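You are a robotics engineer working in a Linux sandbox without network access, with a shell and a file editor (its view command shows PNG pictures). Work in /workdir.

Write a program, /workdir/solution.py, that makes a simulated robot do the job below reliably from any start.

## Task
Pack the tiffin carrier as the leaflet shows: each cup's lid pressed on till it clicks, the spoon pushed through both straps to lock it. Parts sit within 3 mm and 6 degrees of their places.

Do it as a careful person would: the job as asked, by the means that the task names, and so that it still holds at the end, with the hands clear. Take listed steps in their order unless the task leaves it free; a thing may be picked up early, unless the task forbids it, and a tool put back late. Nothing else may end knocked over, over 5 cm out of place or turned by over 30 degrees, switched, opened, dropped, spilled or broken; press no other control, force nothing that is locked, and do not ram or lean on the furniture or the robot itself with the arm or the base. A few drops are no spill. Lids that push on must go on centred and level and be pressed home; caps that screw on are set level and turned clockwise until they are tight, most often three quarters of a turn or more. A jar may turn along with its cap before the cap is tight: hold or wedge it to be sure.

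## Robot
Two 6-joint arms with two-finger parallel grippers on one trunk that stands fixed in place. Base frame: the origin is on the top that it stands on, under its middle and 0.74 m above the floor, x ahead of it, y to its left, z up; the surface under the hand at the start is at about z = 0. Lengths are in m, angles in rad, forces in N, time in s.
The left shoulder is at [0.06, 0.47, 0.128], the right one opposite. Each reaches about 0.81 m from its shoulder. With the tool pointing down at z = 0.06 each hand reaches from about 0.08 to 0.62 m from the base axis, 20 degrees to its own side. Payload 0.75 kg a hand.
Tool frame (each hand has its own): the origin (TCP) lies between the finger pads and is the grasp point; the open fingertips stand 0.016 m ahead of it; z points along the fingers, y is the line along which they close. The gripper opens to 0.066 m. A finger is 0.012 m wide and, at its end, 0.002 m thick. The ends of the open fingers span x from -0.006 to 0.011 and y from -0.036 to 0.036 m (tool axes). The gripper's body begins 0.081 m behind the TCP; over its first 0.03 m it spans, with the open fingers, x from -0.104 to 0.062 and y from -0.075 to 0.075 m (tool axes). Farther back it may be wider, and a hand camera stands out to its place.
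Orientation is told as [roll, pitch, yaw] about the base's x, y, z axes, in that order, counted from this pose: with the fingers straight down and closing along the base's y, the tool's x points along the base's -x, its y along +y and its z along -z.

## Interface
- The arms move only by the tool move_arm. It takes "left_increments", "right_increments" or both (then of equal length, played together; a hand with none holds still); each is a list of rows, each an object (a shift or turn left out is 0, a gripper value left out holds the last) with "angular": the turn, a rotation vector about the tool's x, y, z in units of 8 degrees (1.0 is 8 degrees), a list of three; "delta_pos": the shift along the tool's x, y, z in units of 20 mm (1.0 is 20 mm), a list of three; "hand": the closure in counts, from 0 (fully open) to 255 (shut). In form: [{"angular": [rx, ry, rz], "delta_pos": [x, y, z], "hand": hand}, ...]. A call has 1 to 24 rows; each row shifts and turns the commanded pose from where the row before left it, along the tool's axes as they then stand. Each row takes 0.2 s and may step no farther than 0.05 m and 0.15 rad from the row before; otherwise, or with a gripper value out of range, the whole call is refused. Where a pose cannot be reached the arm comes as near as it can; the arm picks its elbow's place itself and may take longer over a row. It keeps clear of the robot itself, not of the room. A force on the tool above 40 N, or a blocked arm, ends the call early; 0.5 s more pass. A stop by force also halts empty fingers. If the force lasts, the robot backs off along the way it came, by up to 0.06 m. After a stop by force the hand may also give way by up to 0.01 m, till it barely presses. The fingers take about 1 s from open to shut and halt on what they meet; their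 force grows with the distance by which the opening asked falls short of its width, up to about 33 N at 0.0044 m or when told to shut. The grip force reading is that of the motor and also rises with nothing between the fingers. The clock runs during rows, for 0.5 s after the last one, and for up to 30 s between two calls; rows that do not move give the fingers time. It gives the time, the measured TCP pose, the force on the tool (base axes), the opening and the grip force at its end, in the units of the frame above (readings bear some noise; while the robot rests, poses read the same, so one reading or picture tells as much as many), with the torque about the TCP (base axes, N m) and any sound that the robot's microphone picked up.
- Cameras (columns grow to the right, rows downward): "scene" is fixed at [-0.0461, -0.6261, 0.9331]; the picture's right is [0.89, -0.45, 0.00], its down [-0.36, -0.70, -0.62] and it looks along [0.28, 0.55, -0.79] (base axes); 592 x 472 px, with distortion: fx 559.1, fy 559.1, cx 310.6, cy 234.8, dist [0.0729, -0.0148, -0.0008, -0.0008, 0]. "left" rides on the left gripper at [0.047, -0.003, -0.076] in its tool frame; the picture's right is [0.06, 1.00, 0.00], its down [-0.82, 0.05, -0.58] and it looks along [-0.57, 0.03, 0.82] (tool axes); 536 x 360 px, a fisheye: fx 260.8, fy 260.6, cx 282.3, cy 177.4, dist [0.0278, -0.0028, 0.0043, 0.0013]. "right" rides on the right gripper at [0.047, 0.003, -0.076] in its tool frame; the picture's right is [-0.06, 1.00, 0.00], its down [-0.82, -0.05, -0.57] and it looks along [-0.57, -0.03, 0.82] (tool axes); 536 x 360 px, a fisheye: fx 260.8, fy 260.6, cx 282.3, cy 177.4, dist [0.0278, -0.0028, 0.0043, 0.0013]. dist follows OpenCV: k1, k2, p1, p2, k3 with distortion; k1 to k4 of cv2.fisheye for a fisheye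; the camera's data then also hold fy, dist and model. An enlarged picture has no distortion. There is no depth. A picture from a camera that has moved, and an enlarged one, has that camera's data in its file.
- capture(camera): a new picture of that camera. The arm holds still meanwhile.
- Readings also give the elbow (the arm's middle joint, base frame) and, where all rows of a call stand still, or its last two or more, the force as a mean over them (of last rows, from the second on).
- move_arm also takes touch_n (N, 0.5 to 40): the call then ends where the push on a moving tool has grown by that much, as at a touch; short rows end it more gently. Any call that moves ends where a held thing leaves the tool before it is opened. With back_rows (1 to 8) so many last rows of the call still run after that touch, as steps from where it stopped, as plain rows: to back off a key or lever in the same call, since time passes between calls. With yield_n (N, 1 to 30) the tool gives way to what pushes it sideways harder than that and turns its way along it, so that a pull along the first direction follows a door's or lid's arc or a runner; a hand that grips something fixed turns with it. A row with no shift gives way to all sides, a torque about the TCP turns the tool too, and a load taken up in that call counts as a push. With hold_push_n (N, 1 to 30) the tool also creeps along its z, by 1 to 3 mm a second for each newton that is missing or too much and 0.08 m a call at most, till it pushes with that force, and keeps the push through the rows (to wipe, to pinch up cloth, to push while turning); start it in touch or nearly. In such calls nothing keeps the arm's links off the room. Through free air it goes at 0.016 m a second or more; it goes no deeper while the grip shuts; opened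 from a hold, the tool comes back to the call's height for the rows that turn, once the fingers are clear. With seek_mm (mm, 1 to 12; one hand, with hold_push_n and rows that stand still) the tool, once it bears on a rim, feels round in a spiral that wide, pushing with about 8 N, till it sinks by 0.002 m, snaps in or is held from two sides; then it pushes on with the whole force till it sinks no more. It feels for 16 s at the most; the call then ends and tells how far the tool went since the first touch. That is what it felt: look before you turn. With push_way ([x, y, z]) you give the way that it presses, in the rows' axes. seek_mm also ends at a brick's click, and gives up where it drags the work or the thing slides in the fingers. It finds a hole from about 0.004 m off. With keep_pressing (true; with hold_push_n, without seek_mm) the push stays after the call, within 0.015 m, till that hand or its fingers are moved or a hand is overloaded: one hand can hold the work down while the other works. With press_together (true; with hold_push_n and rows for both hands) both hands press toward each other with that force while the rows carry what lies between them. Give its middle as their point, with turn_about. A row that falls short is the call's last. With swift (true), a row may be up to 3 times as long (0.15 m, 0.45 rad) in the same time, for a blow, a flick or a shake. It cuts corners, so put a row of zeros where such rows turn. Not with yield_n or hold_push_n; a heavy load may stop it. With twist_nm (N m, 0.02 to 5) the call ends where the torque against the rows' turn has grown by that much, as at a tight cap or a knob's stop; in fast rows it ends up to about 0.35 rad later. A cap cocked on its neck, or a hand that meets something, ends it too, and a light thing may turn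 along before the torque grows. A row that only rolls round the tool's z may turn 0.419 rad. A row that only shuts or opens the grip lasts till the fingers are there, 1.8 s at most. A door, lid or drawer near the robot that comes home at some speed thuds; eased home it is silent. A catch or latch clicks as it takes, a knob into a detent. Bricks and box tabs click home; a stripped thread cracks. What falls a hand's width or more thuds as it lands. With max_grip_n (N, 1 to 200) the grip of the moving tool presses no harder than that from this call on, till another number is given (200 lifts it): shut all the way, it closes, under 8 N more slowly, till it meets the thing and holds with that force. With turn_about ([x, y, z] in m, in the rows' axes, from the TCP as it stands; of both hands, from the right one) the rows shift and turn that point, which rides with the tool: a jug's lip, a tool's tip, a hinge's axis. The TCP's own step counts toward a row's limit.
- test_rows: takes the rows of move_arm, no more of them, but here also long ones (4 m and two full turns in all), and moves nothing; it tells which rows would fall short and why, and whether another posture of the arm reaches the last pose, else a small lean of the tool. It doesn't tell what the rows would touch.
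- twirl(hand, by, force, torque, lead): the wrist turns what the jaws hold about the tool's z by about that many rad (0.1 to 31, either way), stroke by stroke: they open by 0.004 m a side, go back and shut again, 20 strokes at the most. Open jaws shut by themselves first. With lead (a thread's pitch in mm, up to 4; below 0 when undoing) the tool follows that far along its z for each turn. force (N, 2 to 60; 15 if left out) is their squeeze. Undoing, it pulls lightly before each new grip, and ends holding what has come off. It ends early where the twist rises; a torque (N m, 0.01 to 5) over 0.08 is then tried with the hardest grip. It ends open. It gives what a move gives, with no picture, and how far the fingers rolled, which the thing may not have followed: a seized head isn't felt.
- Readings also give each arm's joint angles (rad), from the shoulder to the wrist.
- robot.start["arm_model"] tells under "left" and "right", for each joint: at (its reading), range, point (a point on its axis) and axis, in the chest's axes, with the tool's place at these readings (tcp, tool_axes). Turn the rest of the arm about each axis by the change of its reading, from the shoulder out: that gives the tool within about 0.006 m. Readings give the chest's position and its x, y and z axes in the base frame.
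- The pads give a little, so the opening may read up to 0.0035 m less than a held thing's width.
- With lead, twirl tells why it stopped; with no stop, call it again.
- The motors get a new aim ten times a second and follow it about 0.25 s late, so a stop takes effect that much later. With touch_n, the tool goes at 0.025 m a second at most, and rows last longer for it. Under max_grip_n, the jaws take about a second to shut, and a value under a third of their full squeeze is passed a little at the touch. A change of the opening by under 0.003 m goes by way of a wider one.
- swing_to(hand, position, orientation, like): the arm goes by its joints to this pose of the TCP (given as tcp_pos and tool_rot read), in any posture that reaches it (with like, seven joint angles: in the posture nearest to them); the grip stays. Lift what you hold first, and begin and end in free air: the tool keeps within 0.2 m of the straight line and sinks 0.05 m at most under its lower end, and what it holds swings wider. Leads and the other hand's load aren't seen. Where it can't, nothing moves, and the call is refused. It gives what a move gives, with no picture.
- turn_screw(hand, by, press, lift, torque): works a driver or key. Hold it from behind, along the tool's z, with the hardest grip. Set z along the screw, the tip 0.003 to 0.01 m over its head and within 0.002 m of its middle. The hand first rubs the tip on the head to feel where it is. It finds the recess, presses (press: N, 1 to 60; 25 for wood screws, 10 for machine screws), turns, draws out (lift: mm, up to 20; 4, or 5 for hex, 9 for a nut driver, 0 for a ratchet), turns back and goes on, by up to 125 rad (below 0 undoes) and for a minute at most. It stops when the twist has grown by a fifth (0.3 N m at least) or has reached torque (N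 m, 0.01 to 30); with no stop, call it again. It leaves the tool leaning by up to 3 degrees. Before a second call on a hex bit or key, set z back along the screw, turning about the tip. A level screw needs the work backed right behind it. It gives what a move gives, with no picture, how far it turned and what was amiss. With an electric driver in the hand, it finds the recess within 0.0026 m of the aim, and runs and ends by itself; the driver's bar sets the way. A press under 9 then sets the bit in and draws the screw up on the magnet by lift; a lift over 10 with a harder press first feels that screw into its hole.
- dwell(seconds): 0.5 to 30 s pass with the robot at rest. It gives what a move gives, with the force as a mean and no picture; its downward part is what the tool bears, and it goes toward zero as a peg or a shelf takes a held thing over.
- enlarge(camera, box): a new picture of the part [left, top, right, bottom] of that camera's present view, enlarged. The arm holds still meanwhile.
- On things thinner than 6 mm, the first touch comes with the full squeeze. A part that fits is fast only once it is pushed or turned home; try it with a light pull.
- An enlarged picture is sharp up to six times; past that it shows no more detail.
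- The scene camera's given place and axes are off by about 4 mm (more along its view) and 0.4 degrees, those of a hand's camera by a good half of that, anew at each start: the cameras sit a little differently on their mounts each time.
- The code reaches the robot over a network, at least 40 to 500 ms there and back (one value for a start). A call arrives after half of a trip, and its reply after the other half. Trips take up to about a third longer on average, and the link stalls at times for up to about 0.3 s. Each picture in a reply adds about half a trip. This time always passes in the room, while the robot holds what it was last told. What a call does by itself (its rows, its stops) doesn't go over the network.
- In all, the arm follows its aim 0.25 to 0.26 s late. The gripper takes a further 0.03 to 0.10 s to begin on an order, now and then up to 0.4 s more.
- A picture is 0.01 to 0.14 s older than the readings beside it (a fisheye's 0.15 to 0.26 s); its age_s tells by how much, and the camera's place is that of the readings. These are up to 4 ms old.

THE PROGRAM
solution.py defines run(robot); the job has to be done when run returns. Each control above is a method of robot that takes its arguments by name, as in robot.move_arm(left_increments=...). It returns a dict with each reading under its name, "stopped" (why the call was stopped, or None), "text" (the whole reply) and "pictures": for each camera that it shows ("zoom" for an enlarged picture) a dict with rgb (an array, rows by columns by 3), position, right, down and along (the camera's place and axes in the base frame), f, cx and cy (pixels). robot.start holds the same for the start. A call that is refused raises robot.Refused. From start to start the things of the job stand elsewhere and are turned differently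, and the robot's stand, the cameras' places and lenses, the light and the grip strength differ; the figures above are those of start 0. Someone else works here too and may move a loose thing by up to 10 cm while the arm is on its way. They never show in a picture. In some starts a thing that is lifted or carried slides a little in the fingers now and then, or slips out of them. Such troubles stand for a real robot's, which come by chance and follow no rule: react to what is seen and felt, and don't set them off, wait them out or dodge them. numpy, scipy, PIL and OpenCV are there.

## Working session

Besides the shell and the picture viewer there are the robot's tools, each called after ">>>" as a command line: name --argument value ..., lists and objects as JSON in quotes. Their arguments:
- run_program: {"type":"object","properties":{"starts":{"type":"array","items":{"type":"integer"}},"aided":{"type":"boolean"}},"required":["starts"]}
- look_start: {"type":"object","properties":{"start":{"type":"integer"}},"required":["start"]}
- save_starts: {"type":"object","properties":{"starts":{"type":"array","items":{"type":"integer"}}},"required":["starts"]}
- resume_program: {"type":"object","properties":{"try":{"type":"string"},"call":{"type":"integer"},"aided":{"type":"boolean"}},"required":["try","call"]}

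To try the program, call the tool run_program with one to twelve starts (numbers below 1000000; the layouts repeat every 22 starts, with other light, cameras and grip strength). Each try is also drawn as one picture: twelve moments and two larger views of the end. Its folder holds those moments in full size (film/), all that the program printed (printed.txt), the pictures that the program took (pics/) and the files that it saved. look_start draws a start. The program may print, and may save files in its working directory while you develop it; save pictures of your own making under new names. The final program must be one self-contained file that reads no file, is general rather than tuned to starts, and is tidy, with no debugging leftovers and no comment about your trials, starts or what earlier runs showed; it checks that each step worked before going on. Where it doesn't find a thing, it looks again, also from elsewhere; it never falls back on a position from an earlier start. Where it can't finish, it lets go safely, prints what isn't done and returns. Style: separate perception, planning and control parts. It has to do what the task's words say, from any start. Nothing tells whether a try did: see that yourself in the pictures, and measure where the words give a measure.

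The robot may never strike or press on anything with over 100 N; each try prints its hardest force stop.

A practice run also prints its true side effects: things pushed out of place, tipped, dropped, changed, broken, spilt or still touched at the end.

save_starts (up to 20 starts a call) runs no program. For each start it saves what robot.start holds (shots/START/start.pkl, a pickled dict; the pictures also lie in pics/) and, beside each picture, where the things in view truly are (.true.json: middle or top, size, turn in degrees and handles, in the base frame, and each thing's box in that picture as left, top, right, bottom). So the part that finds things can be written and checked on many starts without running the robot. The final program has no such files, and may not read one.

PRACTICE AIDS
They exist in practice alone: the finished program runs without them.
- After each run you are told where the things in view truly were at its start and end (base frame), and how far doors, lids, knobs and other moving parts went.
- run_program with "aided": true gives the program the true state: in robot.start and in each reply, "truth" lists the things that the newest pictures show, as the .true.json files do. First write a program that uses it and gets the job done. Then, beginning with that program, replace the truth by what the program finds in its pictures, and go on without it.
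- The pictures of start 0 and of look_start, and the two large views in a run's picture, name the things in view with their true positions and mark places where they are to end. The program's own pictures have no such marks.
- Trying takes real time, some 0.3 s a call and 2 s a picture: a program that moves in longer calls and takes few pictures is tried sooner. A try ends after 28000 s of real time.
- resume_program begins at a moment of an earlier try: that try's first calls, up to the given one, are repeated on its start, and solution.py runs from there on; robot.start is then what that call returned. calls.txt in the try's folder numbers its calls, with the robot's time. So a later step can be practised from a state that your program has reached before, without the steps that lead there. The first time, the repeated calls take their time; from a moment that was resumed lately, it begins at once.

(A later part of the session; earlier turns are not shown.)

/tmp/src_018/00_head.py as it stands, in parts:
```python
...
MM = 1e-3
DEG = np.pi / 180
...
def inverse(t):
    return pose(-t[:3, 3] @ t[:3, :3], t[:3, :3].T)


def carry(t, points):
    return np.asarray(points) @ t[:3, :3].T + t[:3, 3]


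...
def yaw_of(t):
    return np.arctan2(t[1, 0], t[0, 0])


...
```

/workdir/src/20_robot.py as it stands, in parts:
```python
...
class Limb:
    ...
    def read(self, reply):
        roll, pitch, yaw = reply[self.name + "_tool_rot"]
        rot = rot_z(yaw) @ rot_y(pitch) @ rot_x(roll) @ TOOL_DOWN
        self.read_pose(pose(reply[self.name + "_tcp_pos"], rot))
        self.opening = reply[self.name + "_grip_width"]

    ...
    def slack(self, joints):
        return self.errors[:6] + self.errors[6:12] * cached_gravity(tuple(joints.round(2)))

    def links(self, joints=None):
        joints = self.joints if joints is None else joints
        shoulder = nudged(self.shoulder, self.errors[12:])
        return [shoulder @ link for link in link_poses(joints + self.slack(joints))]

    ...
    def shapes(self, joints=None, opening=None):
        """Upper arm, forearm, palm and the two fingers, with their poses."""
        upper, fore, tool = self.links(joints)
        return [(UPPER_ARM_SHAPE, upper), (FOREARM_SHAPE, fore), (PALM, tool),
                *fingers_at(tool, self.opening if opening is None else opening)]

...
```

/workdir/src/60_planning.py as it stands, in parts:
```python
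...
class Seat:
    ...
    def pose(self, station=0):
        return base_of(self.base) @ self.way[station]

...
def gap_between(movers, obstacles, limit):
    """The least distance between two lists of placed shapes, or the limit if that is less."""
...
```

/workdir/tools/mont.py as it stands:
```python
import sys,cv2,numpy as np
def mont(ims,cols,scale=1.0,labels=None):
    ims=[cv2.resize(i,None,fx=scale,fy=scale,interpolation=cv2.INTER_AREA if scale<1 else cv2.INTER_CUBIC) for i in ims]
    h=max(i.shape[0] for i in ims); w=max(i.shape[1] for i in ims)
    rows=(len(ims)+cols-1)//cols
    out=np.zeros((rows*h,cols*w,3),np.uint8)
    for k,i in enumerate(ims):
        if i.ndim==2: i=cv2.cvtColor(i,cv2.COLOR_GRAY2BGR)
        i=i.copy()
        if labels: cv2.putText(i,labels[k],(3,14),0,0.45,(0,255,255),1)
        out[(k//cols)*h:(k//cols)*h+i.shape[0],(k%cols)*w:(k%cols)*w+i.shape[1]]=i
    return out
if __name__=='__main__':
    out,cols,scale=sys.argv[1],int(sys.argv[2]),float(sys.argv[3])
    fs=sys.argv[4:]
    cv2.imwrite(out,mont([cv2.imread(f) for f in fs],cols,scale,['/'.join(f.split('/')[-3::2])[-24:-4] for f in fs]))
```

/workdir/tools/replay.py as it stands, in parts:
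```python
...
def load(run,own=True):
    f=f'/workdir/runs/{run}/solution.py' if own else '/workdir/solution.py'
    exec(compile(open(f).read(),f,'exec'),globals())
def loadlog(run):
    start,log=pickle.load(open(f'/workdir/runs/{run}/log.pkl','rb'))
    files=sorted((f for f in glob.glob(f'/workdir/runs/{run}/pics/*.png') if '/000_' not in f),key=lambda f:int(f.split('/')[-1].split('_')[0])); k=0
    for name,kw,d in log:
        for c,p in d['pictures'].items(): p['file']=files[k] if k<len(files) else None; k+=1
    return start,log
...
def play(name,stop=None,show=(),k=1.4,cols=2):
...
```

```bash
cd /workdir && grep -n "SETBACK\|== plan" runs/021_start72/dev.txt | head -50; cat tools/show.sh; cat exp/r1.py; ls runs/021_start72
```

```text
12: 24    48 == plan rice tier at [193. 333.] by left cost 3.2/1.0 w 3 lean -0 cpu 0
103: 99   153 == plan empty tier at [375. 301.] by left cost 0.3/0.0 w 3 lean -0 cpu 0
165:150   224 == plan pickle cup at [254.  13.] by left cost 3.4/0.8 w 3 lean -12 cpu 2
217:187   281 == plan pickle cup at [443. 157.] by left cost 2.7/1.6 w 3 lean -24 cpu 1
279:227   348 == plan pickle cup at [ 313. -151.] by left cost 5.4/1.6 w 3 lean -24 cpu 1
348:269   416 == plan lid at [373.  58.] by left cost 1.1/0.0 w 12 lean 0 cpu 0
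422:308   478 == plan lid at [  93. -145.] by left cost 2.0/1.0 w 12 lean -15 cpu 0
497:348   539 == plan lid at [ 177. -221.] by left cost 5.3/3.0 w 12 lean -45 cpu 1
571:389   604 == plan empty tier at [480. 525.] by left cost 0.0/0.0 w 3 lean -0 cpu 0
648:439   677 == plan chutney cup at [ 224. -120.] by left cost 1.6/0.8 w 3 lean -12 cpu 0
701:479   737 == plan chutney cup at [505.  52.] by left cost 1.6/0.8 w 3 lean -12 cpu 0
762:519   799 == plan chutney cup at [458. -44.] by left cost 3.4/1.6 w 3 lean -24 cpu 1
831:561   864 == plan lid at [ 437. -176.] by right cost 4.8/2.5 w 12 lean 38 cpu 0
906:608   945 == plan lid at [ 349. -251.] by right cost 3.8/0.0 w 12 lean -0 RELAY [180. -40.] cpu 1
938:641   999 == plan lid at [179. -39.] by left cost 0.8/0.0 w 12 lean -0 cpu 0
1013:687  1075 == plan lid at [ 720. -175.] by right cost 7.2/3.0 w 12 lean -45 cpu 0
1027:701  1111 ** SETBACK the arm stopped: stopped in row 6 (right hand): the force on the tool passed its limit at 40 N (the readings are from after the stop); the commanded pose is now the measured one
1028:701  1111 == plan lid at [ 720. -175.] by right cost 7.3/3.0 w 12 lean -45 cpu 0
1048:712  1130 ** SETBACK the arm stopped: stopped in row 4 (right hand): the force on the tool passed its limit at 40 N (the readings are from after the stop); the commanded pose is now the measured one
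1049:712  1130 == plan lid at [ 720. -175.] by right cost 7.3/3.0 w 12 lean -45 cpu 0
1068:722  1148 ** SETBACK the arm stopped: stopped in row 5 (right hand): the arm was blocked (upper arm on something outside); the commanded pose is now the measured one
1069:722  1148 == plan lid at [ 720. -175.] by right cost 7.3/3.0 w 12 lean -45 cpu 0
1085:731  1163 ** SETBACK the arm stopped: stopped in row 6 (right hand): the arm was blocked (upper arm on something outside); the commanded pose is now the measured one
1086:731  1163 == plan lid at [ 720. -175.] by right cost 7.4/3.0 w 12 lean -45 cpu 0
1104:741  1180 ** SETBACK the arm stopped: stopped in row 5 (right hand): the force on the tool passed its limit at 40 N (the readings are from after the stop); the commanded pose is now the measured one
1105:741  1180 == plan lid at [ 720. -175.] by right cost 7.4/3.0 w 12 lean -45 cpu 0
1125:752  1198 ** SETBACK the arm stopped: stopped in row 4 (right hand): the force on the tool passed its limit at 40 N (the readings are from after the stop); the commanded pose is now the measured one
1126:752  1198 == plan lid at [ 720. -175.] by right cost 7.4/3.0 w 12 lean -45 cpu 0
1146:763  1217 ** SETBACK the arm stopped: stopped in row 4 (right hand): the arm was blocked (upper arm on something outside); the commanded pose is now the measured one
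1147:763  1217 == plan lid at [ 720. -175.] by right cost 7.4/3.0 w 12 lean -45 cpu 0
1163:772  1232 ** SETBACK the arm stopped: stopped in row 6 (right hand): the arm was blocked (upper arm on something outside); the commanded pose is now the measured one
1164:772  1232 == plan lid at [ 720. -175.] by right cost 7.4/3.0 w 12 lean -45 cpu 0
1182:782  1248 ** SETBACK the arm stopped: stopped in row 5 (right hand): the arm was blocked (upper arm on something outside); the commanded pose is now the measured one
1183:782  1248 == plan lid at [ 720. -175.] by right cost 7.4/3.0 w 12 lean -45 cpu 0
1201:792  1265 ** SETBACK the arm stopped: stopped in row 4 (right hand): the force on the tool passed its limit at 40 N (the readings are from after the stop); the commanded pose is now the measured one
1202:792  1265 == plan lid at [ 720. -175.] by right cost 7.4/3.0 w 12 lean -45 cpu 0
1220:802  1282 ** SETBACK the arm stopped: stopped in row 6 (right hand): the arm was blocked (upper arm on something outside); the commanded pose is now the measured one
1221:802  1282 == plan lid at [ 720. -175.] by right cost 7.4/3.0 w 12 lean -45 cpu 0
1237:811  1297 ** SETBACK the arm stopped: stopped in row 6 (right hand): the arm was blocked (upper arm on something outside); the commanded pose is now the measured one
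1238:811  1297 == plan lid at [ 720. -175.] by right cost 7.4/3.0 w 12 lean -45 cpu 0
1256:821  1313 ** SETBACK the arm stopped: stopped in row 4 (right hand): the force on the tool passed its limit at 40 N (the readings are from after the stop); the commanded pose is now the measured one
1257:821  1313 == plan lid at [ 720. -175.] by right cost 7.4/3.0 w 12 lean -45 cpu 0
1274:830  1329 ** SETBACK the arm stopped: stopped in row 6 (right hand): the arm was blocked (upper arm on something outside); the commanded pose is now the measured one
1275:830  1329 == plan lid at [ 720. -175.] by right cost 7.4/3.0 w 12 lean -45 cpu 0
1293:840  1346 ** SETBACK the arm stopped: stopped in row 4 (right hand): the force on the tool passed its limit at 40 N (the readings are from after the stop); the commanded pose is now the measured one
1294:840  1346 == plan lid at [ 720. -175.] by right cost 7.4/3.0 w 12 lean -45 cpu 0
1312:850  1362 ** SETBACK the arm stopped: stopped in row 5 (right hand): the arm was blocked (upper arm on something outside); the commanded pose is now the measured one
1313:850  1362 == plan lid at [ 720. -175.] by right cost 7.4/3.0 w 12 lean -45 cpu 0
1329:859  1377 ** SETBACK the arm stopped: stopped in row 6 (right hand): the arm was blocked (upper arm on something outside); the commanded pose is now the measured one
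1330:859  1377 == plan lid at [ 720. -175.] by right cost 7.4/3.0 w 12 lean -45 cpu 0
#!/bin/bash
# show.sh RUN from to [pattern to drop]
awk -v a=$2 -v b=$3 '$1>=a && $1<=b' /workdir/runs/$1/dev.txt | grep -v "None \['stops so far: [0-9]*'\]\|${4:-   fit }" | sed 's/ dq \[[^]]*\]//; s/  */ /g' | cut -c1-${W:-160}
exec(open('/workdir/solution.py').read())
for run,y0 in (('018_start79',-.522),('018_start83',-.522),('018_start85',-.522)):
    start,log=pickle.load(open(f'/workdir/runs/{run}/log.pkl','rb'))
    L=Limb('right',start); rod=[(Shape(Tube(0,6,0,204)),pose([.216,y0,0]))]; best=[]
    T=L.pose()
    for i,(n,kw,d) in enumerate(log):
        for r in kw.get('right_increments',[]):
            T=T@pose(np.array(r.get('delta_pos',[0,0,0]))*.02,rot_of(np.array(r.get('angular',[0,0,0]))*8*DEG)); L.read_pose(T)
            g=[gap_between([s],rod,.2) for s in L.shapes()]; best.append((round(min(g)*1e3),int(np.argmin(g)),i+1))
        if 'right_tcp_pos' in d: L.read(d); T=L.pose()
    print(run,start['right_joint angles'],sorted(best)[:5])
calls.txt
dev.txt
film
film.png
log.pkl
pics
printed.txt
solution.py
```

```bash
cd /workdir && sed -n 1010,1048p runs/021_start72/dev.txt | cut -c1-260; sed -n 170,203p src/10_shapes.py; grep -n "rack" runs/021_start72/dev.txt | head -5 | cut -c1-600; cat src/55_tracker.py
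```

```text
687  1075    see lid True n 139 82 q l83/l79/s72/s73 sur 1 1 [ 0.2 -0.3 -0. ] [ 0.  -0.   0.1] err [ 4.6 -7.3 55.4] tilt 0.4/0
687  1075    see chutney cup True n 59 137 q l100/l100/s73/s73 sur 0 0 [ 0.1 -0.1 -0. ] [-0.  0.  0.] err [ 5.8 -7.7  0.1] tilt 0.2/0
687  1075   AT lid True [-1.1  1.1 -0.8] [0.2 0.1 0. ] 
687  1075 == plan lid at [ 720. -175.] by right cost 7.2/3.0 w 12 lean -45 cpu 0
690  1085   mv l [300 470 310] miss [0.5 0.3 0.1] dq [-0.9 -1.6  1.   2.4 -4.4 -2.5] F [1.8, -0.7, -1.4]
693  1096   mv r [ 665 -204  307] miss [ 1.8  2.1 -2.9] dq [  0.7  16.3 -20.3   4.    6.9  -0.3] F [21.3, 8.9, 12.4]
694  1096    see frame True n 808 q s75/s71 sur 0 [-0.  0. -0.] [0. 0. 0.] err [ 5.7 -8.5  0. ] yaw -1.0 tilt 0.1/0
695  1101   mv r [ 671 -202   94] miss [-0.8  0.1 -3.3] dq [ 0.2  2.   7.1  5.8 -6.9 -7. ] F [-4.4, -1.5, -2.8]
696  1102   grip 66.0 -> 66.0 0.1
697  1102    fit right mount n 197 q 0.77 sur 0 [-0.  -0.   0.  -2.   1.   0.7]
697  1102    fit right align n 122 q 0.88 sur 5 [-0.4 -0.3  0.9  5.3  1.2 -2.5]
697  1102    see lid True n 91 q r86/r88 sur 3 [ 0.2  0.  -0. ] [-0.  0.  0.] err [  3.1 -12.7  -0. ] tilt 0.0/0
698  1106   mv r [ 715 -177   55] miss [-0.   0.8  0.7] dq [-0.6  2.6 -8.4  8.1  8.6 -8. ] F [-3.5, -0.8, -0.6]
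699  1106    see lid True n 147 q r70/r75 sur 3 [ 0.  0. -0.] [-0.  0.  0.] err [  3.2 -12.7  -0. ] tilt 0.0/0
700  1109   !! move_arm None ['the right upper arm leant on something, up to 24 N']
700  1109   mv r [ 717 -178   41] miss [ 1.7 -0.2 11.5] dq [ -0.9 -13.6  -7.   -4.7   8.9   2.4] F [-28.5, -11.9, 0.5]
701  1111   !! move_arm stopped in row 6 (right hand): the force on the tool passed its limit at 40 N (the readings are from after the stop); the commanded pose is now the measured one ['the right upper arm leant on something, up to 39 N', 'hardest press of ba
701  1111 ** SETBACK the arm stopped: stopped in row 6 (right hand): the force on the tool passed its limit at 40 N (the readings are from after the stop); the commanded pose is now the measured one
701  1111 == plan lid at [ 720. -175.] by right cost 7.3/3.0 w 12 lean -45 cpu 0
702  1114   !! move_arm None ['the right upper arm leant on something, up to 29 N', 'hardest press of base, trunk or arm so far: 39 N']
703  1115   !! swing_to None ['hardest press of base, trunk or arm so far: 39 N']
703  1115   mv r [ 720 -176   99] miss [ 1.3  0.7 18.4] dq [ -0.1 -25.6   2.    2.1  -6.1  -2.2] F [15.8, 7.4, 2.8]
704  1116   !! swing_to None ['hardest press of base, trunk or arm so far: 39 N']
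705  1118   !! move_arm None ['hardest press of base, trunk or arm so far: 39 N']
705  1118   mv r [ 674 -202   96] miss [ 1.1  0.2 -3.9] dq [-0.9  9.  -3.4  5.7 -3.9 -4. ] F [13.8, 5.2, 0.7]
706  1120   !! move_arm None ['hardest press of base, trunk or arm so far: 39 N']
706  1120   grip 66.0 -> 66.0 0.1
707  1120    fit right mount n 197 q 0.77 sur 0 [ 0.  -0.   0.  -1.9  0.9  0.5]
707  1120    fit right align n 121 q 0.87 sur 5 [-0.7 -0.7  1.8  4.3  0.  -2.1]
707  1120    see lid True n 90 q r89/r86 sur 2 [ 0.1  0.  -0. ] [-0.  0. -0.] err [  3.2 -12.7  -0. ] tilt 0.0/0
708  1124   !! move_arm None ['hardest press of base, trunk or arm so far: 39 N']
708  1124   mv r [ 715 -177   55] miss [-0.1  0.8  1.1] dq [  1.5   2.5 -10.3  -4.9  10.9   3.4] F [-1.5, -1.0, 0.2]
709  1124    see lid True n 143 q r77/r78 sur 2 [ 0.  0. -0.] [-0.  0.  0.] err [  3.2 -12.6  -0. ] tilt 0.0/0
710  1126   !! move_arm None ['the right upper arm leant on something, up to 21 N', 'hardest press of base, trunk or arm so far: 39 N']
710  1126   mv r [ 717 -178   41] miss [ 1.7 -0.6 10.8] dq [ -1.2 -13.9  -4.   -5.8   6.2   4.6] F [-29.5, -12.2, 1.0]
711  1128   !! move_arm None ['the right upper arm leant on something, up to 31 N', 'hardest press of base, trunk or arm so far: 39 N']
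711  1128   mv r [ 717 -177   38] miss [ 1.4  0.7 10.8] dq [  0.4 -16.5   4.7  -0.4  -6.9   3.3] F [-13.3, -4.6, 1.3]
712  1130   !! move_arm stopped in row 4 (right hand): the force on the tool passed its limit at 40 N (the readings are from after the stop); the commanded pose is now the measured one ['the right upper arm leant on something, up to 30 N', 'hardest press of ba
712  1130 ** SETBACK the arm stopped: stopped in row 4 (right hand): the force on the tool passed its limit at 40 N (the readings are from after the stop); the commanded pose is now the measured one
                 for a in np.arange(28) * np.pi / 14 for size, z in sections])
    return Shape(blade((-119, 1.8), (-110, 5), (41, 5)), blade((41, 8.6), (75, 5.2)), bowl)


def rack():
    """It holds four upright rods that belong to another job."""
    rods = [Hull([(u, y + v, z) for u, v in ring(6) for z in (35, 190)] + [(0, y, 204)]) for y in (-53, 0, 53, 106)]
    return Shape(box((-26, 26), (-132.5, 132.5), (0, 39)), box((-4, 4), (-110, -102), (0, 85), False), *rods)


CUP = Shape(Tube(24.8, 27.3, 2, 32, foot=24.4), Tube(0, 24.2, 0, 21.6, drawn=False))
SPOON_REST = Shape(box((-95, 45), (-14, 14), (0, 4)), box((-93, -83), (-13.5, 13.5), (3, 15)),
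                   box((31, 41), (-13.5, 13.5), (3, 15)))
SHAPES = {
    "frame": Shape(Tube(0, 68.8, 0, 5.2), Tube(61.5, 64.5, 5, 9.3), *strap(1), *strap(-1)),
    "rice tier": tier(Tube(0, 61.5, 3, 47, drawn=False)),
    "empty tier": tier(),
    "pickle cup": CUP,
    "chutney cup": CUP,
    "lid": Shape(Tube(0, 26.8, 4.8, 8.8), Tube(0, 24.5, 0, 5, drawn=False), Tube(0, 6.1, 8.5, 20.4)),
    "cover": cover(),
    "spoon": spoon(),
    "rack": rack(),
    "leaflet": Shape(Hull([(x + thick, y, z) for x, z in ((0, 0), (148, 260)) for y in (-208, 208)
                           for thick in (0, 2)]), box((0, 189), (-208, 208), (0, 1))),
}
TIERS = ("rice tier", "empty tier")
ROUND = ("pickle cup", "chutney cup", "lid")
KIT = {"frame": 1, "rice tier": 1, "empty tier": 2, "pickle cup": 3, "chutney cup": 3, "lid": 6,
       "cover": 1, "spoon": 1, "leaflet": 1, "rack": 1}
WEIGHTS = {"rice tier": 2.0, "empty tier": 1.0, "pickle cup": 0.3, "chutney cup": 0.3, "lid": 0.1,
           "cover": 0.7, "spoon": 0.3}


# ======================================================================================
# Perception: keeping track of things that may have moved
# ======================================================================================

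SLID, NUDGED, TIPPED = spread(2, 0.1, 0.1, 0.5), spread(3, 0.1, 0.1, 3), spread(3, 2, 2.5, 3)
SHOVED, MOVED = spread(12, 0.1, 0.1, 8), spread(45, 0.1, 0.1, 15)


def slip_of(thing):
    """How far a held thing may slide and turn between the pads."""
    shift = lever(thing.pose()[:3, 3] - carry(thing.bearer.pose(), PAD)) @ axes_of(thing.bearer)
    return shift @ np.diag(np.square([2 * MM, 0.5 * MM, 2 * MM, 4 * DEG, 4 * DEG, 2.5 * DEG])) @ shift.T


def play_of(part):
    """How far a part of the stack may slide at a touch."""
    return SLID / 25 if part.kind in (*TIERS, "cover") else SLID


def distance(thing, place):
    return norm(thing.pose()[:2, 3] - place[:2, 3])


class Tracker:
    """Checks that things are where the world model has them."""

    def __init__(self, eyes):
        self.eyes, self.world = eyes, eyes.world
        self.frame = next(thing for thing in self.world.missing if thing.kind == "frame")

    def take_bearings(self, picture, *without):
        """Refines the camera's pose together with the poses of the things on the table."""
        for thing in sorted(self.world.known(), key=lambda t: distance(t, picture.read_pose)):
            if thing.bearer is None and thing not in without:
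                self.eyes.measure([picture], thing)

    def take_stock(self, picture):
        self.take_bearings(picture)
        Search(self.eyes, picture).run()

    def review(self, picture, place, without):
        """Checks the things around a place; one that is not seen counts as moved if it shows up elsewhere."""
        world = self.world
        unseen = [thing for thing in world.known()
                  if thing.bearer is None and thing not in (without, self.frame) and distance(thing, place) < 0.15
                  and self.eyes.measure([picture], thing, NUDGED) is False]
        if unseen:
            world.missing += unseen
            Search(self.eyes, picture).run()
            world.missing = [thing for thing in world.missing if thing not in unseen]

    def recognise(self, picture, thing):
        """Makes sure of a thing that is about to be taken; the scene camera has the second word."""
        eyes = self.eyes
        if not (eyes.measure([picture], thing, NUDGED, SHOVED)
                or eyes.measure([eyes.scene_picture(thing)], thing, NUDGED)):
            self.world.lose(thing)
            raise Setback("it is not where it was")

    def check_lugs(self, picture, tier):
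        """From afar a tier's lugs are easily mistaken; a close picture settles where they are."""
        scores = Search(self.eyes, picture).lug_scores(tier.kind, tier.pose(), self.eyes.screens(picture, [tier]))
        if scores.max() > scores[[-2, -1, 0, 1, 2]].max() + 1.3:
            tier.turn(LUG_TURNS[scores.argmax()])
            self.world.loosen(tier, spread(1, 0, 0, 3))
            raise Setback("its lugs are elsewhere than they seemed")

    def check_frame(self, *pictures):
        """Follows the frame with all that is in it; tells whether it seems to stand upright."""
        world, frame = self.world, self.frame
        before = frame.pose()
        world.loosen(frame, NUDGED / 200)
        gone = self.eyes.measure(pictures, frame, NUDGED, TIPPED, SHOVED, MOVED) is False
        tilt = tilt_of(frame.pose())
        if tilt > 0.2 * DEG:
            world.loosen(frame, TIPPED)
            world.pin(frame, levelled(frame.pose(), 0), spread(50, 0.1, 0.05, 50))
        if gone and not any(thing.bearer is frame for thing in world.things):
            world.lose(frame)
            raise Setback("the frame is not where it was")
        if distance(frame, before) > 15 * MM:
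            raise Setback("the frame has been moved")
        return tilt < 1.2 * DEG and not gone

    def neighbours(self, thing, seat):
        """The other parts that sit in the frame at about the seat's height."""
        return [part for part in self.world.things
                if part is not self.frame and part.goes_with(self.frame) and not part.goes_with(thing)
                and part.bearer.kind != "lid" and abs(part.pose()[2, 3] - seat.pose()[2, 3]) < 40 * MM]

    def watch(self, limb, thing, seat):
        """Looks with two cameras at a thing near its seat; tells whether both are seen and in order."""
        eyes = self.eyes
        shown = [thing, self.frame] if seat.base else [thing]
        pictures = [eyes.hand_picture(limb), eyes.scene_picture(*shown)]
        slack = slip_of(thing) if thing.bearer is limb else TIPPED
        self.take_bearings(pictures[0], *shown)
        self.world.loosen(thing, slack / 200)
        seen = eyes.measure(pictures, thing, slack, 9 * slack)
        steady = seat.base is None or self.check_frame(*pictures)
        for part in self.neighbours(thing, seat) if seat.base else []:
            eyes.measure(pictures, part, play_of(part))
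        return bool(seen and steady)

    def see_off(self, limb, thing, seat):
        """Looks at a thing that was let go; if it stands about level on its support, it does so exactly."""
        world = self.world
        world.loosen(thing, TIPPED / 4)
        for part in [self.frame, *self.neighbours(thing, seat)] if seat.base else []:
            world.loosen(part, play_of(part) / 9)
        if not (self.watch(limb, thing, seat) or self.watch(limb, thing, seat)):
            raise Setback("it is not seen where it was put")
        thing.turn(seat.nearest_turn(thing))
        if seat.forces and seat.miss(thing)[1] < 4 * MM:
            nested = seat.base is self.frame and seat.miss(thing)[0] < 6 * MM
            world.pin(thing, seat.pose(), spread(0.6 if nested else 50, 0.3, 0.15, 50), seat.base)
```

View /workdir/runs/021_start72/film.png

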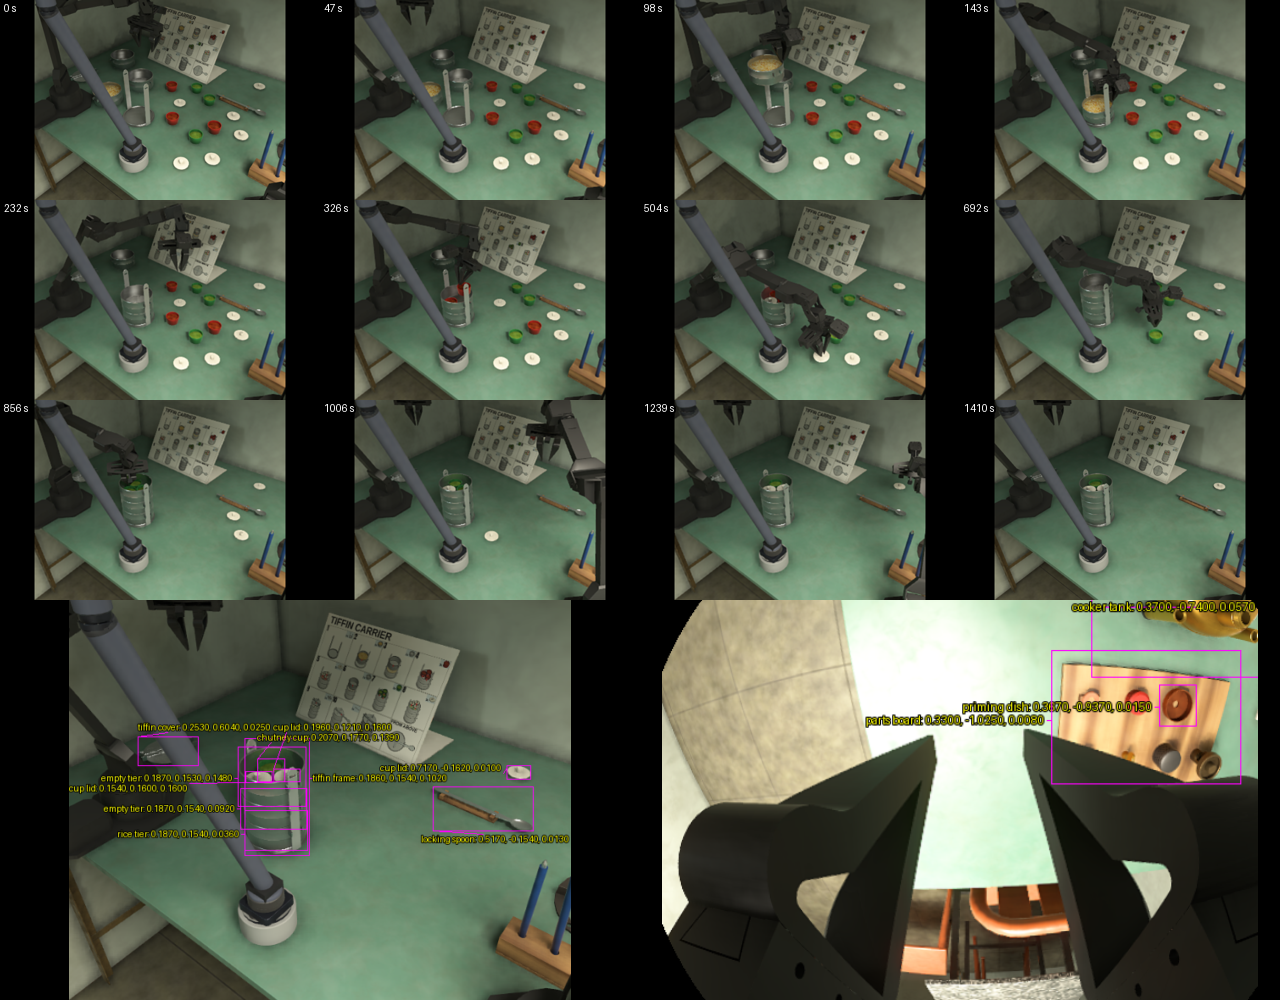

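```bash
cd /workdir && cat tools/replay.py | head -60; cat exp/r2.py; sed -n 1,12p runs/021_start72/dev.txt | cut -c1-900; sed -n 1,60p src/50_finder.py
```

```text
# replays a try's replies through its own program (or the present one); use: exec(open(..).read()) then play(run, ...)
import sys,pickle,json,glob,numpy as np,cv2
sys.path.insert(0,'/workdir/tools')
from mont import mont
class Halt(BaseException): pass
def load(run,own=True):
    f=f'/workdir/runs/{run}/solution.py' if own else '/workdir/solution.py'
    exec(compile(open(f).read(),f,'exec'),globals())
def loadlog(run):
    start,log=pickle.load(open(f'/workdir/runs/{run}/log.pkl','rb'))
    files=sorted((f for f in glob.glob(f'/workdir/runs/{run}/pics/*.png') if '/000_' not in f),key=lambda f:int(f.split('/')[-1].split('_')[0])); k=0
    for name,kw,d in log:
        for c,p in d['pictures'].items(): p['file']=files[k] if k<len(files) else None; k+=1
    return start,log
def withrgb(p):
    im=cv2.imdecode(p['png'],1) if 'png' in p else cv2.imread(p['file'])
    return dict(p,rgb=im[...,::-1].copy())
class Replay:
    class Refused(Exception): pass
    def __init__(s,run,stop=None):
        s.start,s.log=loadlog(run); s.i=0; s.stop=stop or len(s.log)
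    def __getattr__(s,name):
        def f(**kw):
            if s.i>=s.stop: raise Halt()
            n,k,d=s.log[s.i]
            if n!=name: print('DIVERGED at',s.i,n,name); raise Halt()
            s.i+=1
            return dict(d,pictures={c:withrgb(p) for c,p in d['pictures'].items()})
        return f
def dots(im,uv,col=(0,255,255),k=1,r=12):
    for u in uv:
        if abs(u).max()<5000: cv2.circle(im,(int((u[0]+.5)*k*16-8),int((u[1]+.5)*k*16-8)),r,col,-1,cv2.LINE_AA,4)
def bgr(rgb,k=1,gain=1.0): return cv2.resize(np.clip(rgb[...,::-1]*float(gain),0,255).astype(np.uint8),None,fx=k,fy=k,interpolation=cv2.INTER_CUBIC if k>=1 else cv2.INTER_AREA)
def play(name,stop=None,show=(),k=1.4,cols=2):
    ims={}; keep={}
    def hook(picture,anchor,fit):
        n=len(DEV.log); keep['picture']=picture
        if n in show:
            if n not in ims: ims[n]=bgr(picture.rgb,k,min(2.5,200/np.percentile(picture.rgb,97)))
            px=fit.projection(fit.delta)[0]
            dots(ims[n],px[fit.hits>0],(0,255,255),k); dots(ims[n],px[fit.hits==0],(255,0,255),k)
    DEV.hook=hook; DEV.log=[]; DEV.lines=[]
    init=Handler.__init__
    def g(s,*a): init(s,*a); keep['P']=s
    Handler.__init__=g
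    try: run(Replay(name,stop or (max(show) if show else None)))
    except Halt: pass
    Handler.__init__=init
    if ims: cv2.imwrite('/workdir/v/a.png',mont(list(ims.values()),min(cols,len(ims)),1,[str(n) for n in ims]))
    return keep
def crops(name,wanted,size=420,cols=4,stop=None):
    """wanted: {call: kind}; draws each fit enlarged"""
    ims=[];labels=[]
    def hook(picture,anchor,fit):
        n=len(DEV.log)
        if getattr(anchor,'kind','-')==wanted.get(n):
            px=fit.projection(fit.delta)[0]; c=(px.min(0)+px.max(0))/2; h=np.ptp(px,axis=0).max()*.58; k=size/2/h
            im=cv2.warpAffine(picture.rgb,np.c_[np.eye(2)*k,size/2-c*k],(size,size),flags=cv2.INTER_CUBIC); im=bgr(im,1,min(3,220/np.percentile(im,99)))
            q=(px-c)*k+size/2; dots(im,q[fit.hits>0],(0,255,255),1,16); dots(im,q[fit.hits==0],(255,0,255),1,16); ims.append(im); labels.append('%d q%.2f'%(n,fit.quality))
    DEV.hook=hook; DEV.log=[]; DEV.lines=[]
exec(open('/workdir/solution.py').read())
d=pickle.load(open('/tmp/world11.pkl','rb')); w=World(d['start'])
for k,T in d['things']: w.find(next(m for m in w.missing if m.kind==k),T,spread(1,.1,.05,1))
P=Planner(w); cup=w.things[0]; L=w.limbs['right']; obs=P.obstacles(cup); print(L.shoulder[:3,3],distance(cup,L.shoulder))
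for short in (4,8,12):
  for lean in (-60,-63,-66):
    g=pinch((0,short,21),0,lean,0); out=[]
    for a in np.arange(110,150,1.):
        T=cup.pose()@pose(rot=rot_z(a*DEG))@g; q=L.solve(T); out.append((q[2],a,q,T))
    _,a,q,T=max(out,key=lambda o:o[0]); sh=L.shapes(q,.066)
    print(short,lean,a,q.round(2).tolist(),'h',[round(height_of([s])*1e3) for s in sh],'gap',[round(gap_between([s],obs,.05)*1e3) for s in sh],'strain %.1f'%strain(q),'crowd %.1f'%P.crowding(L,[T,raised(T,.025),lookout(cup,T)],.066,obs))
  2     5   mv l [299 470 310] miss [-1.2 -0.4  0.5] dq [-3.7 -7.7  4.7  2.5 -3.8 -3.2] F [0.1, -0.1, -0.6]
  5    13   mv r [  60 -878  310] miss [-0.4  1.8  0.1] dq [-0.  -7.6 10.8 -2.1 -3.1 -2.5] F [0.0, 14.0, -13.7]
 16    31   mv l [300 470 310] miss [ 0.5  0.  -0.4] dq [-0.4  3.  -1.1  0.5  0.9 -0.4] F [2.0, 1.8, 1.4]
 17    31    fit left mount n 198 q 0.81 sur 1 [-1.2 -1.  -1.4 -1.3  2.6 -2. ]
 17    31    fit left align n 415 q 0.61 sur 4 [-16.7  -8.9  -0.6 -42.4  30.1   6.8]
 20    42   mv r [ 359 -330  310] miss [-0.7 -0.   0.2] dq [ 2.  -3.4  3.4 -1.9 -1.9 -1. ] F [-5.6, -1.7, -8.0]
 21    42    fit right mount n 198 q 0.79 sur 6 [-3.4 -0.2  4.1 -1.7  1.7  4.3]
 21    42    fit right align n 728 q 0.66 sur 2 [-2.2 21.2 10.5 36.9 -1.2 -2.9]
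 23    48   mv r [ 281 -420  309] miss [ 0.6  0.1 -0.5] dq [ 1.5  2.4 -0.3 -1.9 -0.8  2.3] F [1.3, -0.3, -0.1]
 24    48    fit right mount n 197 q 0.78 sur 1 [-0.   0.   0.4 -0.6  1.3  2.9]
 24    48    fit right align n 293 q 0.81 sur 0 [-0.6 -0.7 -0.1 -0.5 -0.3 -0.5]
 24    48 == plan rice tier at [193. 333.] by left cost 3.2/1.0 w 3 lean -0 cpu 0
# ======================================================================================
# Perception: finding things whose place is not known
#
# A thing's level edges at a few heights are swept over the picture's edges as seen from
# above. Each peak is then tested by its colour and by a fit of the whole outline.
# ======================================================================================

Sighting = namedtuple("Sighting", "score kind place fit")
TABLE = np.array([[-0.15, -0.7], [0.95, 1.0]])
RIMS = {"frame": [9.3, 5.2], "rice tier": [62], "empty tier": [62], "pickle cup": [32],
        "chutney cup": [32], "lid": [8.8], "cover": [9], "spoon": [0], "leaflet": [0, 260], "rack": [39, 190]}
SWEPT_YAWS = {"spoon": np.arange(0, 360, 4) * DEG, "leaflet": np.arange(-40, 40, 1) * DEG,
              "rack": np.arange(-40, 40, 1.5) * DEG}
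IN_GLARE = {"rice tier": "empty tier", "pickle cup": "lid", "chutney cup": "lid"}
LUGGED = ("frame", "cover", *TIERS)
LUG_TURNS = [pose(rot=rot_z(yaw * DEG)) for yaw in (*range(0, 90, 2), *range(-90, 0, 2))]
FACES = {"rice tier": (45, 55), "empty tier": (45, 55), "pickle cup": (25, 24), "chutney cup": (25, 24),
         "lid": (22, 9), "cover": (55, 9), "frame": (55, 5)}


def peaks(scores, distance, count):
    """The columns and rows of the highest local maxima."""
    highest = cv2.dilate(scores, np.ones((2 * distance + 1,) * 2))
    rows, columns = np.nonzero((scores >= highest) & (scores > 0.08))
    return np.c_[columns, rows][np.argsort(-scores[rows, columns])[:count]]


def disc(radius, height, least=0.0):
    """Points spread evenly over a level disc, or over its outer part."""
    share = np.linspace(least, 1, 90) ** 0.5
    angles = 2.4 * np.arange(90)
    return np.c_[radius * share * np.cos(angles), radius * share * np.sin(angles), 0 * share + height] * MM


class Search:
    """Looks for the missing things in one picture."""

    def __init__(self, eyes, picture):
        self.eyes, self.world, self.picture = eyes, eyes.world, picture
        self.camera = self.world.cameras[picture.camera].pose()

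    def run(self, floor=0):
        """Takes in the best sightings first; each of them then hides the edges that it explains."""
        world, readings = self.world, []
        sightings = [self.sighting(kind, place) for kind in sorted({thing.kind for thing in world.missing})
                     for place in self.candidates(kind, floor) if self.has_colour(kind, place)]
        for _, kind, place, _ in sorted((s for s in sightings if s.score > 0), key=lambda s: -s.score):
            wanted = [thing for thing in world.missing if thing.kind == kind]
            rivals = self.rivals(kind, place)
            again = wanted and all(t.kind == IN_GLARE.get(kind) for t in rivals) and self.verify(kind, place, rivals)
            if again and again.score > 0:
                world.missing += rivals
                thing = min(wanted, key=lambda t: norm(t.pose()[:3, 3] - place[:3, 3]))
                height, tilt = (6, 2) if kind == "spoon" else (0.1, 0.05)
                world.find(thing, place, spread(200, height, tilt, 1 if kind in ROUND else 30))
                readings.append(self.eyes.reading(again.fit, thing))
        if readings:
            world.update(*stacked(readings))

    def pixels(self, points):
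```

```bash
cd /workdir && cat exp/full.py; cat exp/dev*.py 2>/dev/null | head -150; cat tools/build.sh; ls exp tools
```

```text
body=run
def run(robot): dev_run(robot,body)
#!/bin/bash
# build.sh final | build.sh [experiment.py]
cd /workdir
if [ "$1" = final ]; then cat src/*.py > solution.py; else cat src/*.py tools/dev.py ${1:-exp/full.py} > solution.py; fi
python3 -m py_compile solution.py && wc -l solution.py
exp:
an1.py
an2.py
an3.py
an4.py
an5.py
base.py
cam.py
e1.py
e2.py
errm.py
errm2.py
f1.py
f2.py
f3.py
f4.py
f5.py
f6.py
f7.py
f8.py
f9.py
fing.py
full.py
geo.pkl
geo.py
geo1.py
geo2.py
geo3.py
kin.py
obs.pkl
p1.py
p2.py
p3.py
p4.py
p5.py
p6.py
p7.py
p8.py
pnp.pkl
pnp.py
q1.py
q2.py
q3.py
q4.py
q5.py
q6.py
q7.py
r1.py
r2.py
rice.py
s1.py
short.py
sv.py
w1.py
w2.py
y1.py

tools:
acc.py
build.sh
cmd.py
dev.py
fake.py
fsum.sh
lib.py
mont.py
moved.py
pics.py
replay.py
show.sh
snap.py
sub.py
survey_check.py
surveys.py
worlds.py
```

```bash
cd /workdir && export OMP_NUM_THREADS=1 OPENBLAS_NUM_THREADS=1 && cat > exp/r3.py <<'E'
exec(open('/workdir/tools/replay.py').read())
load('021_start72')
k=play('021_start72',24); w=k['P'].world
print([t.kind for t in w.missing])
for t in w.things:
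    if t.kind in('rack','leaflet'): print(t.kind,t.pose()[:3,3].round(4),yaw_of(t.pose())/DEG)
start,log=loadlog('021_start72')
for e in start['truth']: print({k:v for k,v in e.items() if k not in('box',)})
L=w.limbs['right']
rack=[(t.shape,t.pose()) for t in w.things if t.kind=='rack']
for i in (698,700,701,710,711):
    L.read(log[i-1][2]); print(i,L.joints.round(3),L.slack(L.joints).round(3),[round(gap_between([s],rack,.2)*1e3,1) for s in L.shapes()] if rack else None)
    up=L.links()[0]
    for y in (-53,0,53,106): print('   ',(carry(inverse(up)@rack[0][1],np.array([0,y,204])*MM)*1e3).round(1))
names={}
for n,kw,d in log:
    for e in d.get('truth',[]) or []:
        if not any(s in e['name'] for s in('cup','tier','tiffin','spoon')): names.setdefault(e['name'],e)
for n,e in names.items(): print(str({k:v for k,v in e.items() if 'box' not in k})[:300])
E
python3 exp/r3.py 2>&1 | cut -c1-300 | grep -v "'name': '\(cup lid\|pickle\|chutney\|empty\|rice\|tiffin\)"
```

```text
[]
leaflet [0.6 0.3 0. ] -5.480320316974207
rack [ 0.2 -0.5  0. ] -0.43876984942548997
{'name': 'locking spoon', 'centre': [0.517, -0.154, 0.013], 'size': [0.239, 0.031, 0.006], 'yaw': -92.0, 'tilt': 0, 'foot_top_z': [0.01, 0.017]}
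698 [ 0.4  1.   0.8  0.2  0.6 -0.2] [-0.  0.  0. -0.  0. -0.] [np.float64(12.5), np.float64(57.5), 200.0, 200.0, 200.0]
    [   4.5 -112.7  138.7]
    [ 16.  -64.  156.1]
    [ 27.5 -15.3 173.5]
    [ 39.   33.5 191. ]
700 [ 0.4  1.   0.8  0.2  0.6 -0.2] [-0.  0.  0. -0.  0. -0.] [np.float64(11.2), np.float64(56.6), 200.0, 200.0, 200.0]
    [   2.5 -112.7  138.7]
    [ 13.8 -64.  156.3]
    [ 25.  -15.3 173.9]
    [ 36.3  33.4 191.5]
701 [ 0.4  1.   0.8  0.2  0.5 -0.2] [-0.  0.  0. -0.  0. -0.] [np.float64(11.0), np.float64(56.3), 200.0, 200.0, 200.0]
    [   2.2 -112.7  138.7]
    [ 13.5 -64.  156.3]
    [ 24.7 -15.3 173.9]
    [ 36.   33.4 191.6]
710 [ 0.4  1.   0.8  0.2  0.6 -0.2] [-0.  0.  0. -0.  0. -0.] [np.float64(11.1), np.float64(56.7), 200.0, 200.0, 200.0]
    [   2.4 -112.7  138.7]
    [ 13.6 -64.  156.3]
    [ 24.9 -15.2 173.9]
    [ 36.1  33.5 191.5]
711 [ 0.4  1.   0.8  0.2  0.5 -0.2] [-0.  0.  0. -0.  0. -0.] [np.float64(10.8), np.float64(56.1), 200.0, 200.0, 200.0]
    [   2.1 -112.9  138.6]
    [ 13.4 -64.2 156.3]
    [ 24.6 -15.5 173.9]
    [ 35.9  33.2 191.6]
```

```bash
cd /workdir && export OMP_NUM_THREADS=1 OPENBLAS_NUM_THREADS=1 && cat > exp/r4.py <<'E'
import pickle,glob,numpy as np
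for f in sorted(glob.glob('/workdir/runs/*/log.pkl')):
    try: start,log=pickle.load(open(f,'rb'))
    except Exception as e: continue
    q=[(d['right_joint angles'][1],d['right_joint angles'][0],i+1) for i,(n,kw,d) in enumerate(log) if 'right_joint angles' in d]
    lean=[(i+1,l) for i,(n,kw,d) in enumerate(log) for l in d.get('text','').split('\n') if 'leant' in l or 'struck' in l or 'blocked' in l]
    if q and (max(q)[0]>0.8 or lean): print(f.split('/')[-2],max(q),lean[:2])
E
python3 exp/r4.py | cut -c1-260; grep -n "SETBACK\|!!" runs/021_start80/dev.txt | grep -v "None \['stops so far: [0-9]*'\]" | cut -c1-300
```

```text
26: 46    73 ** SETBACK its lugs are elsewhere than they seemed
400:307   390   !! move_arm None ['heard: snap']
474:346   437   !! move_arm None ['heard: snap']
549:387   491   !! move_arm None ['heard: snap']
914:640   812   !! move_arm None ['heard: snap']
987:680   860   !! move_arm None ['heard: snap']
1052:719   912   !! move_arm None ['heard: snap']
1137:784   999   !! move_arm stopped in row 6 (right hand): the force on the tool passed its limit at 40 N (the readings are from after the stop); the commanded pose is now the measured one ['the right upper arm leant on something, up to 35 N', 'hardest press of base, trunk or arm so far: 35 N', 'st
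1138:784   999 ** SETBACK the arm stopped: stopped in row 6 (right hand): the force on the tool passed its limit at 40 N (the readings are from after the stop); the commanded pose is now the measured one
1140:785  1002   !! swing_to None ['the right upper arm leant on something, up to 20 N', 'hardest press of base, trunk or arm so far: 35 N']
1141:786  1004   !! move_arm None ['the right upper arm leant on something, up to 9 N', 'hardest press of base, trunk or arm so far: 35 N']
1143:787  1006   !! move_arm None ['hardest press of base, trunk or arm so far: 35 N']
1148:789  1008   !! move_arm None ['hardest press of base, trunk or arm so far: 35 N']
1151:791  1010   !! move_arm None ['hardest press of base, trunk or arm so far: 35 N']
1153:792  1012   !! move_arm None ['hardest press of base, trunk or arm so far: 35 N']
1155:793  1013   !! move_arm None ['hardest press of base, trunk or arm so far: 35 N']
1157:794  1015   !! move_arm None ['hardest press of base, trunk or arm so far: 35 N']
1159:795  1017   !! move_arm None ['hardest press of base, trunk or arm so far: 35 N']
1162:797  1018   !! swing_to None ['hardest press of base, trunk or arm so far: 35 N']
1163:798  1022   !! move_arm None ['hardest press of base, trunk or arm so far: 35 N']
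1164:799  1025   !! move_arm None ['hardest press of base, trunk or arm so far: 35 N']
1168:802  1028   !! move_arm None ['hardest press of base, trunk or arm so far: 35 N']
1169:803  1031   !! move_arm None ['hardest press of base, trunk or arm so far: 35 N']
1173:806  1034   !! move_arm None ['hardest press of base, trunk or arm so far: 35 N']
1177:809  1036   !! move_arm None ['hardest press of base, trunk or arm so far: 35 N']
1181:812  1038   !! move_arm None ['hardest press of base, trunk or arm so far: 35 N']
1183:813  1039   !! move_arm None ['hardest press of base, trunk or arm so far: 35 N']
1185:814  1040   !! move_arm None ['hardest press of base, trunk or arm so far: 35 N']
1186:815  1041   !! move_arm None ['hardest press of base, trunk or arm so far: 35 N']
1188:816  1043   !! move_arm None ['hardest press of base, trunk or arm so far: 35 N']
1193:819  1044   !! swing_to None ['hardest press of base, trunk or arm so far: 35 N']
1194:820  1048   !! move_arm None ['hardest press of base, trunk or arm so far: 35 N']
1195:821  1052   !! move_arm None ['hardest press of base, trunk or arm so far: 35 N']
1196:822  1056   !! move_arm None ['hardest press of base, trunk or arm so far: 35 N']
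1198:823  1057   !! swing_to None ['hardest press of base, trunk or arm so far: 35 N']
1199:824  1062   !! move_arm None ['hardest press of base, trunk or arm so far: 35 N']
1202:826  1066   !! move_arm None ['hardest press of base, trunk or arm so far: 35 N']
1204:827  1067   !! move_arm None ['hardest press of base, trunk or arm so far: 35 N']
1209:829  1069   !! move_arm None ['hardest press of base, trunk or arm so far: 35 N']
1212:831  1071   !! move_arm None ['hardest press of base, trunk or arm so far: 35 N']
1214:832  1073   !! move_arm None ['hardest press of base, trunk or arm so far: 35 N']
1216:833  1074   !! move_arm None ['hardest press of base, trunk or arm so far: 35 N']
1218:834  1075   !! move_arm None ['hardest press of base, trunk or arm so far: 35 N']
1220:835  1076   !! move_arm None ['hardest press of base, trunk or arm so far: 35 N']
1222:836  1078   !! move_arm None ['hardest press of base, trunk or arm so far: 35 N']
1225:838  1079   !! swing_to None ['hardest press of base, trunk or arm so far: 35 N']
1226:839  1084   !! move_arm None ['hardest press of base, trunk or arm so far: 35 N']
1227:840  1088   !! move_arm None ['hardest press of base, trunk or arm so far: 35 N']
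1233:843  1092   !! move_arm None ['hardest press of base, trunk or arm so far: 35 N']
1239:846  1094   !! move_arm None ['hardest press of base, trunk or arm so far: 35 N']
1245:849  1096   !! move_arm None ['hardest press of base, trunk or arm so far: 35 N']
1247:850  1098   !! move_arm None ['hardest press of base, trunk or arm so far: 35 N']
1253:853  1101   !! move_arm None ['hardest press of base, trunk or arm so far: 35 N']
1259:856  1104   !! move_arm None ['hardest press of base, trunk or arm so far: 35 N']
1265:859  1107   !! move_arm None ['hardest press of base, trunk or arm so far: 35 N']
1271:862  1110   !! move_arm None ['hardest press of base, trunk or arm so far: 35 N']
1277:865  1112   !! move_arm None ['hardest press of base, trunk or arm so far: 35 N']
1279:866  1114   !! move_arm None ['hardest press of base, trunk or arm so far: 35 N']
1285:869  1116   !! move_arm None ['hardest press of base, trunk or arm so far: 35 N']
1291:872  1118   !! move_arm None ['hardest press of base, trunk or arm so far: 35 N']
1297:875  1120   !! move_arm None ['hardest press of base, trunk or arm so far: 35 N']
1299:876  1122   !! move_arm None ['hardest press of base, trunk or arm so far: 35 N']
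1305:879  1125   !! move_arm None ['hardest press of base, trunk or arm so far: 35 N']
1307:880  1126   !! swing_to None ['hardest press of base, trunk or arm so far: 35 N']
1308:881  1130   !! move_arm None ['hardest press of base, trunk or arm so far: 35 N']
1309:882  1133   !! move_arm None ['hardest press of base, trunk or arm so far: 35 N']Traceback (most recent call last):
  File "/workdir/exp/r4.py", line 5, in <module>
    q=[(d['right_joint angles'][1],d['right_joint angles'][0],i+1) for i,(n,kw,d) in enumerate(log) if 'right_joint angles' in d]
                                                                         ^^^^^^^^
ValueError: too many values to unpack (expected 3)
```

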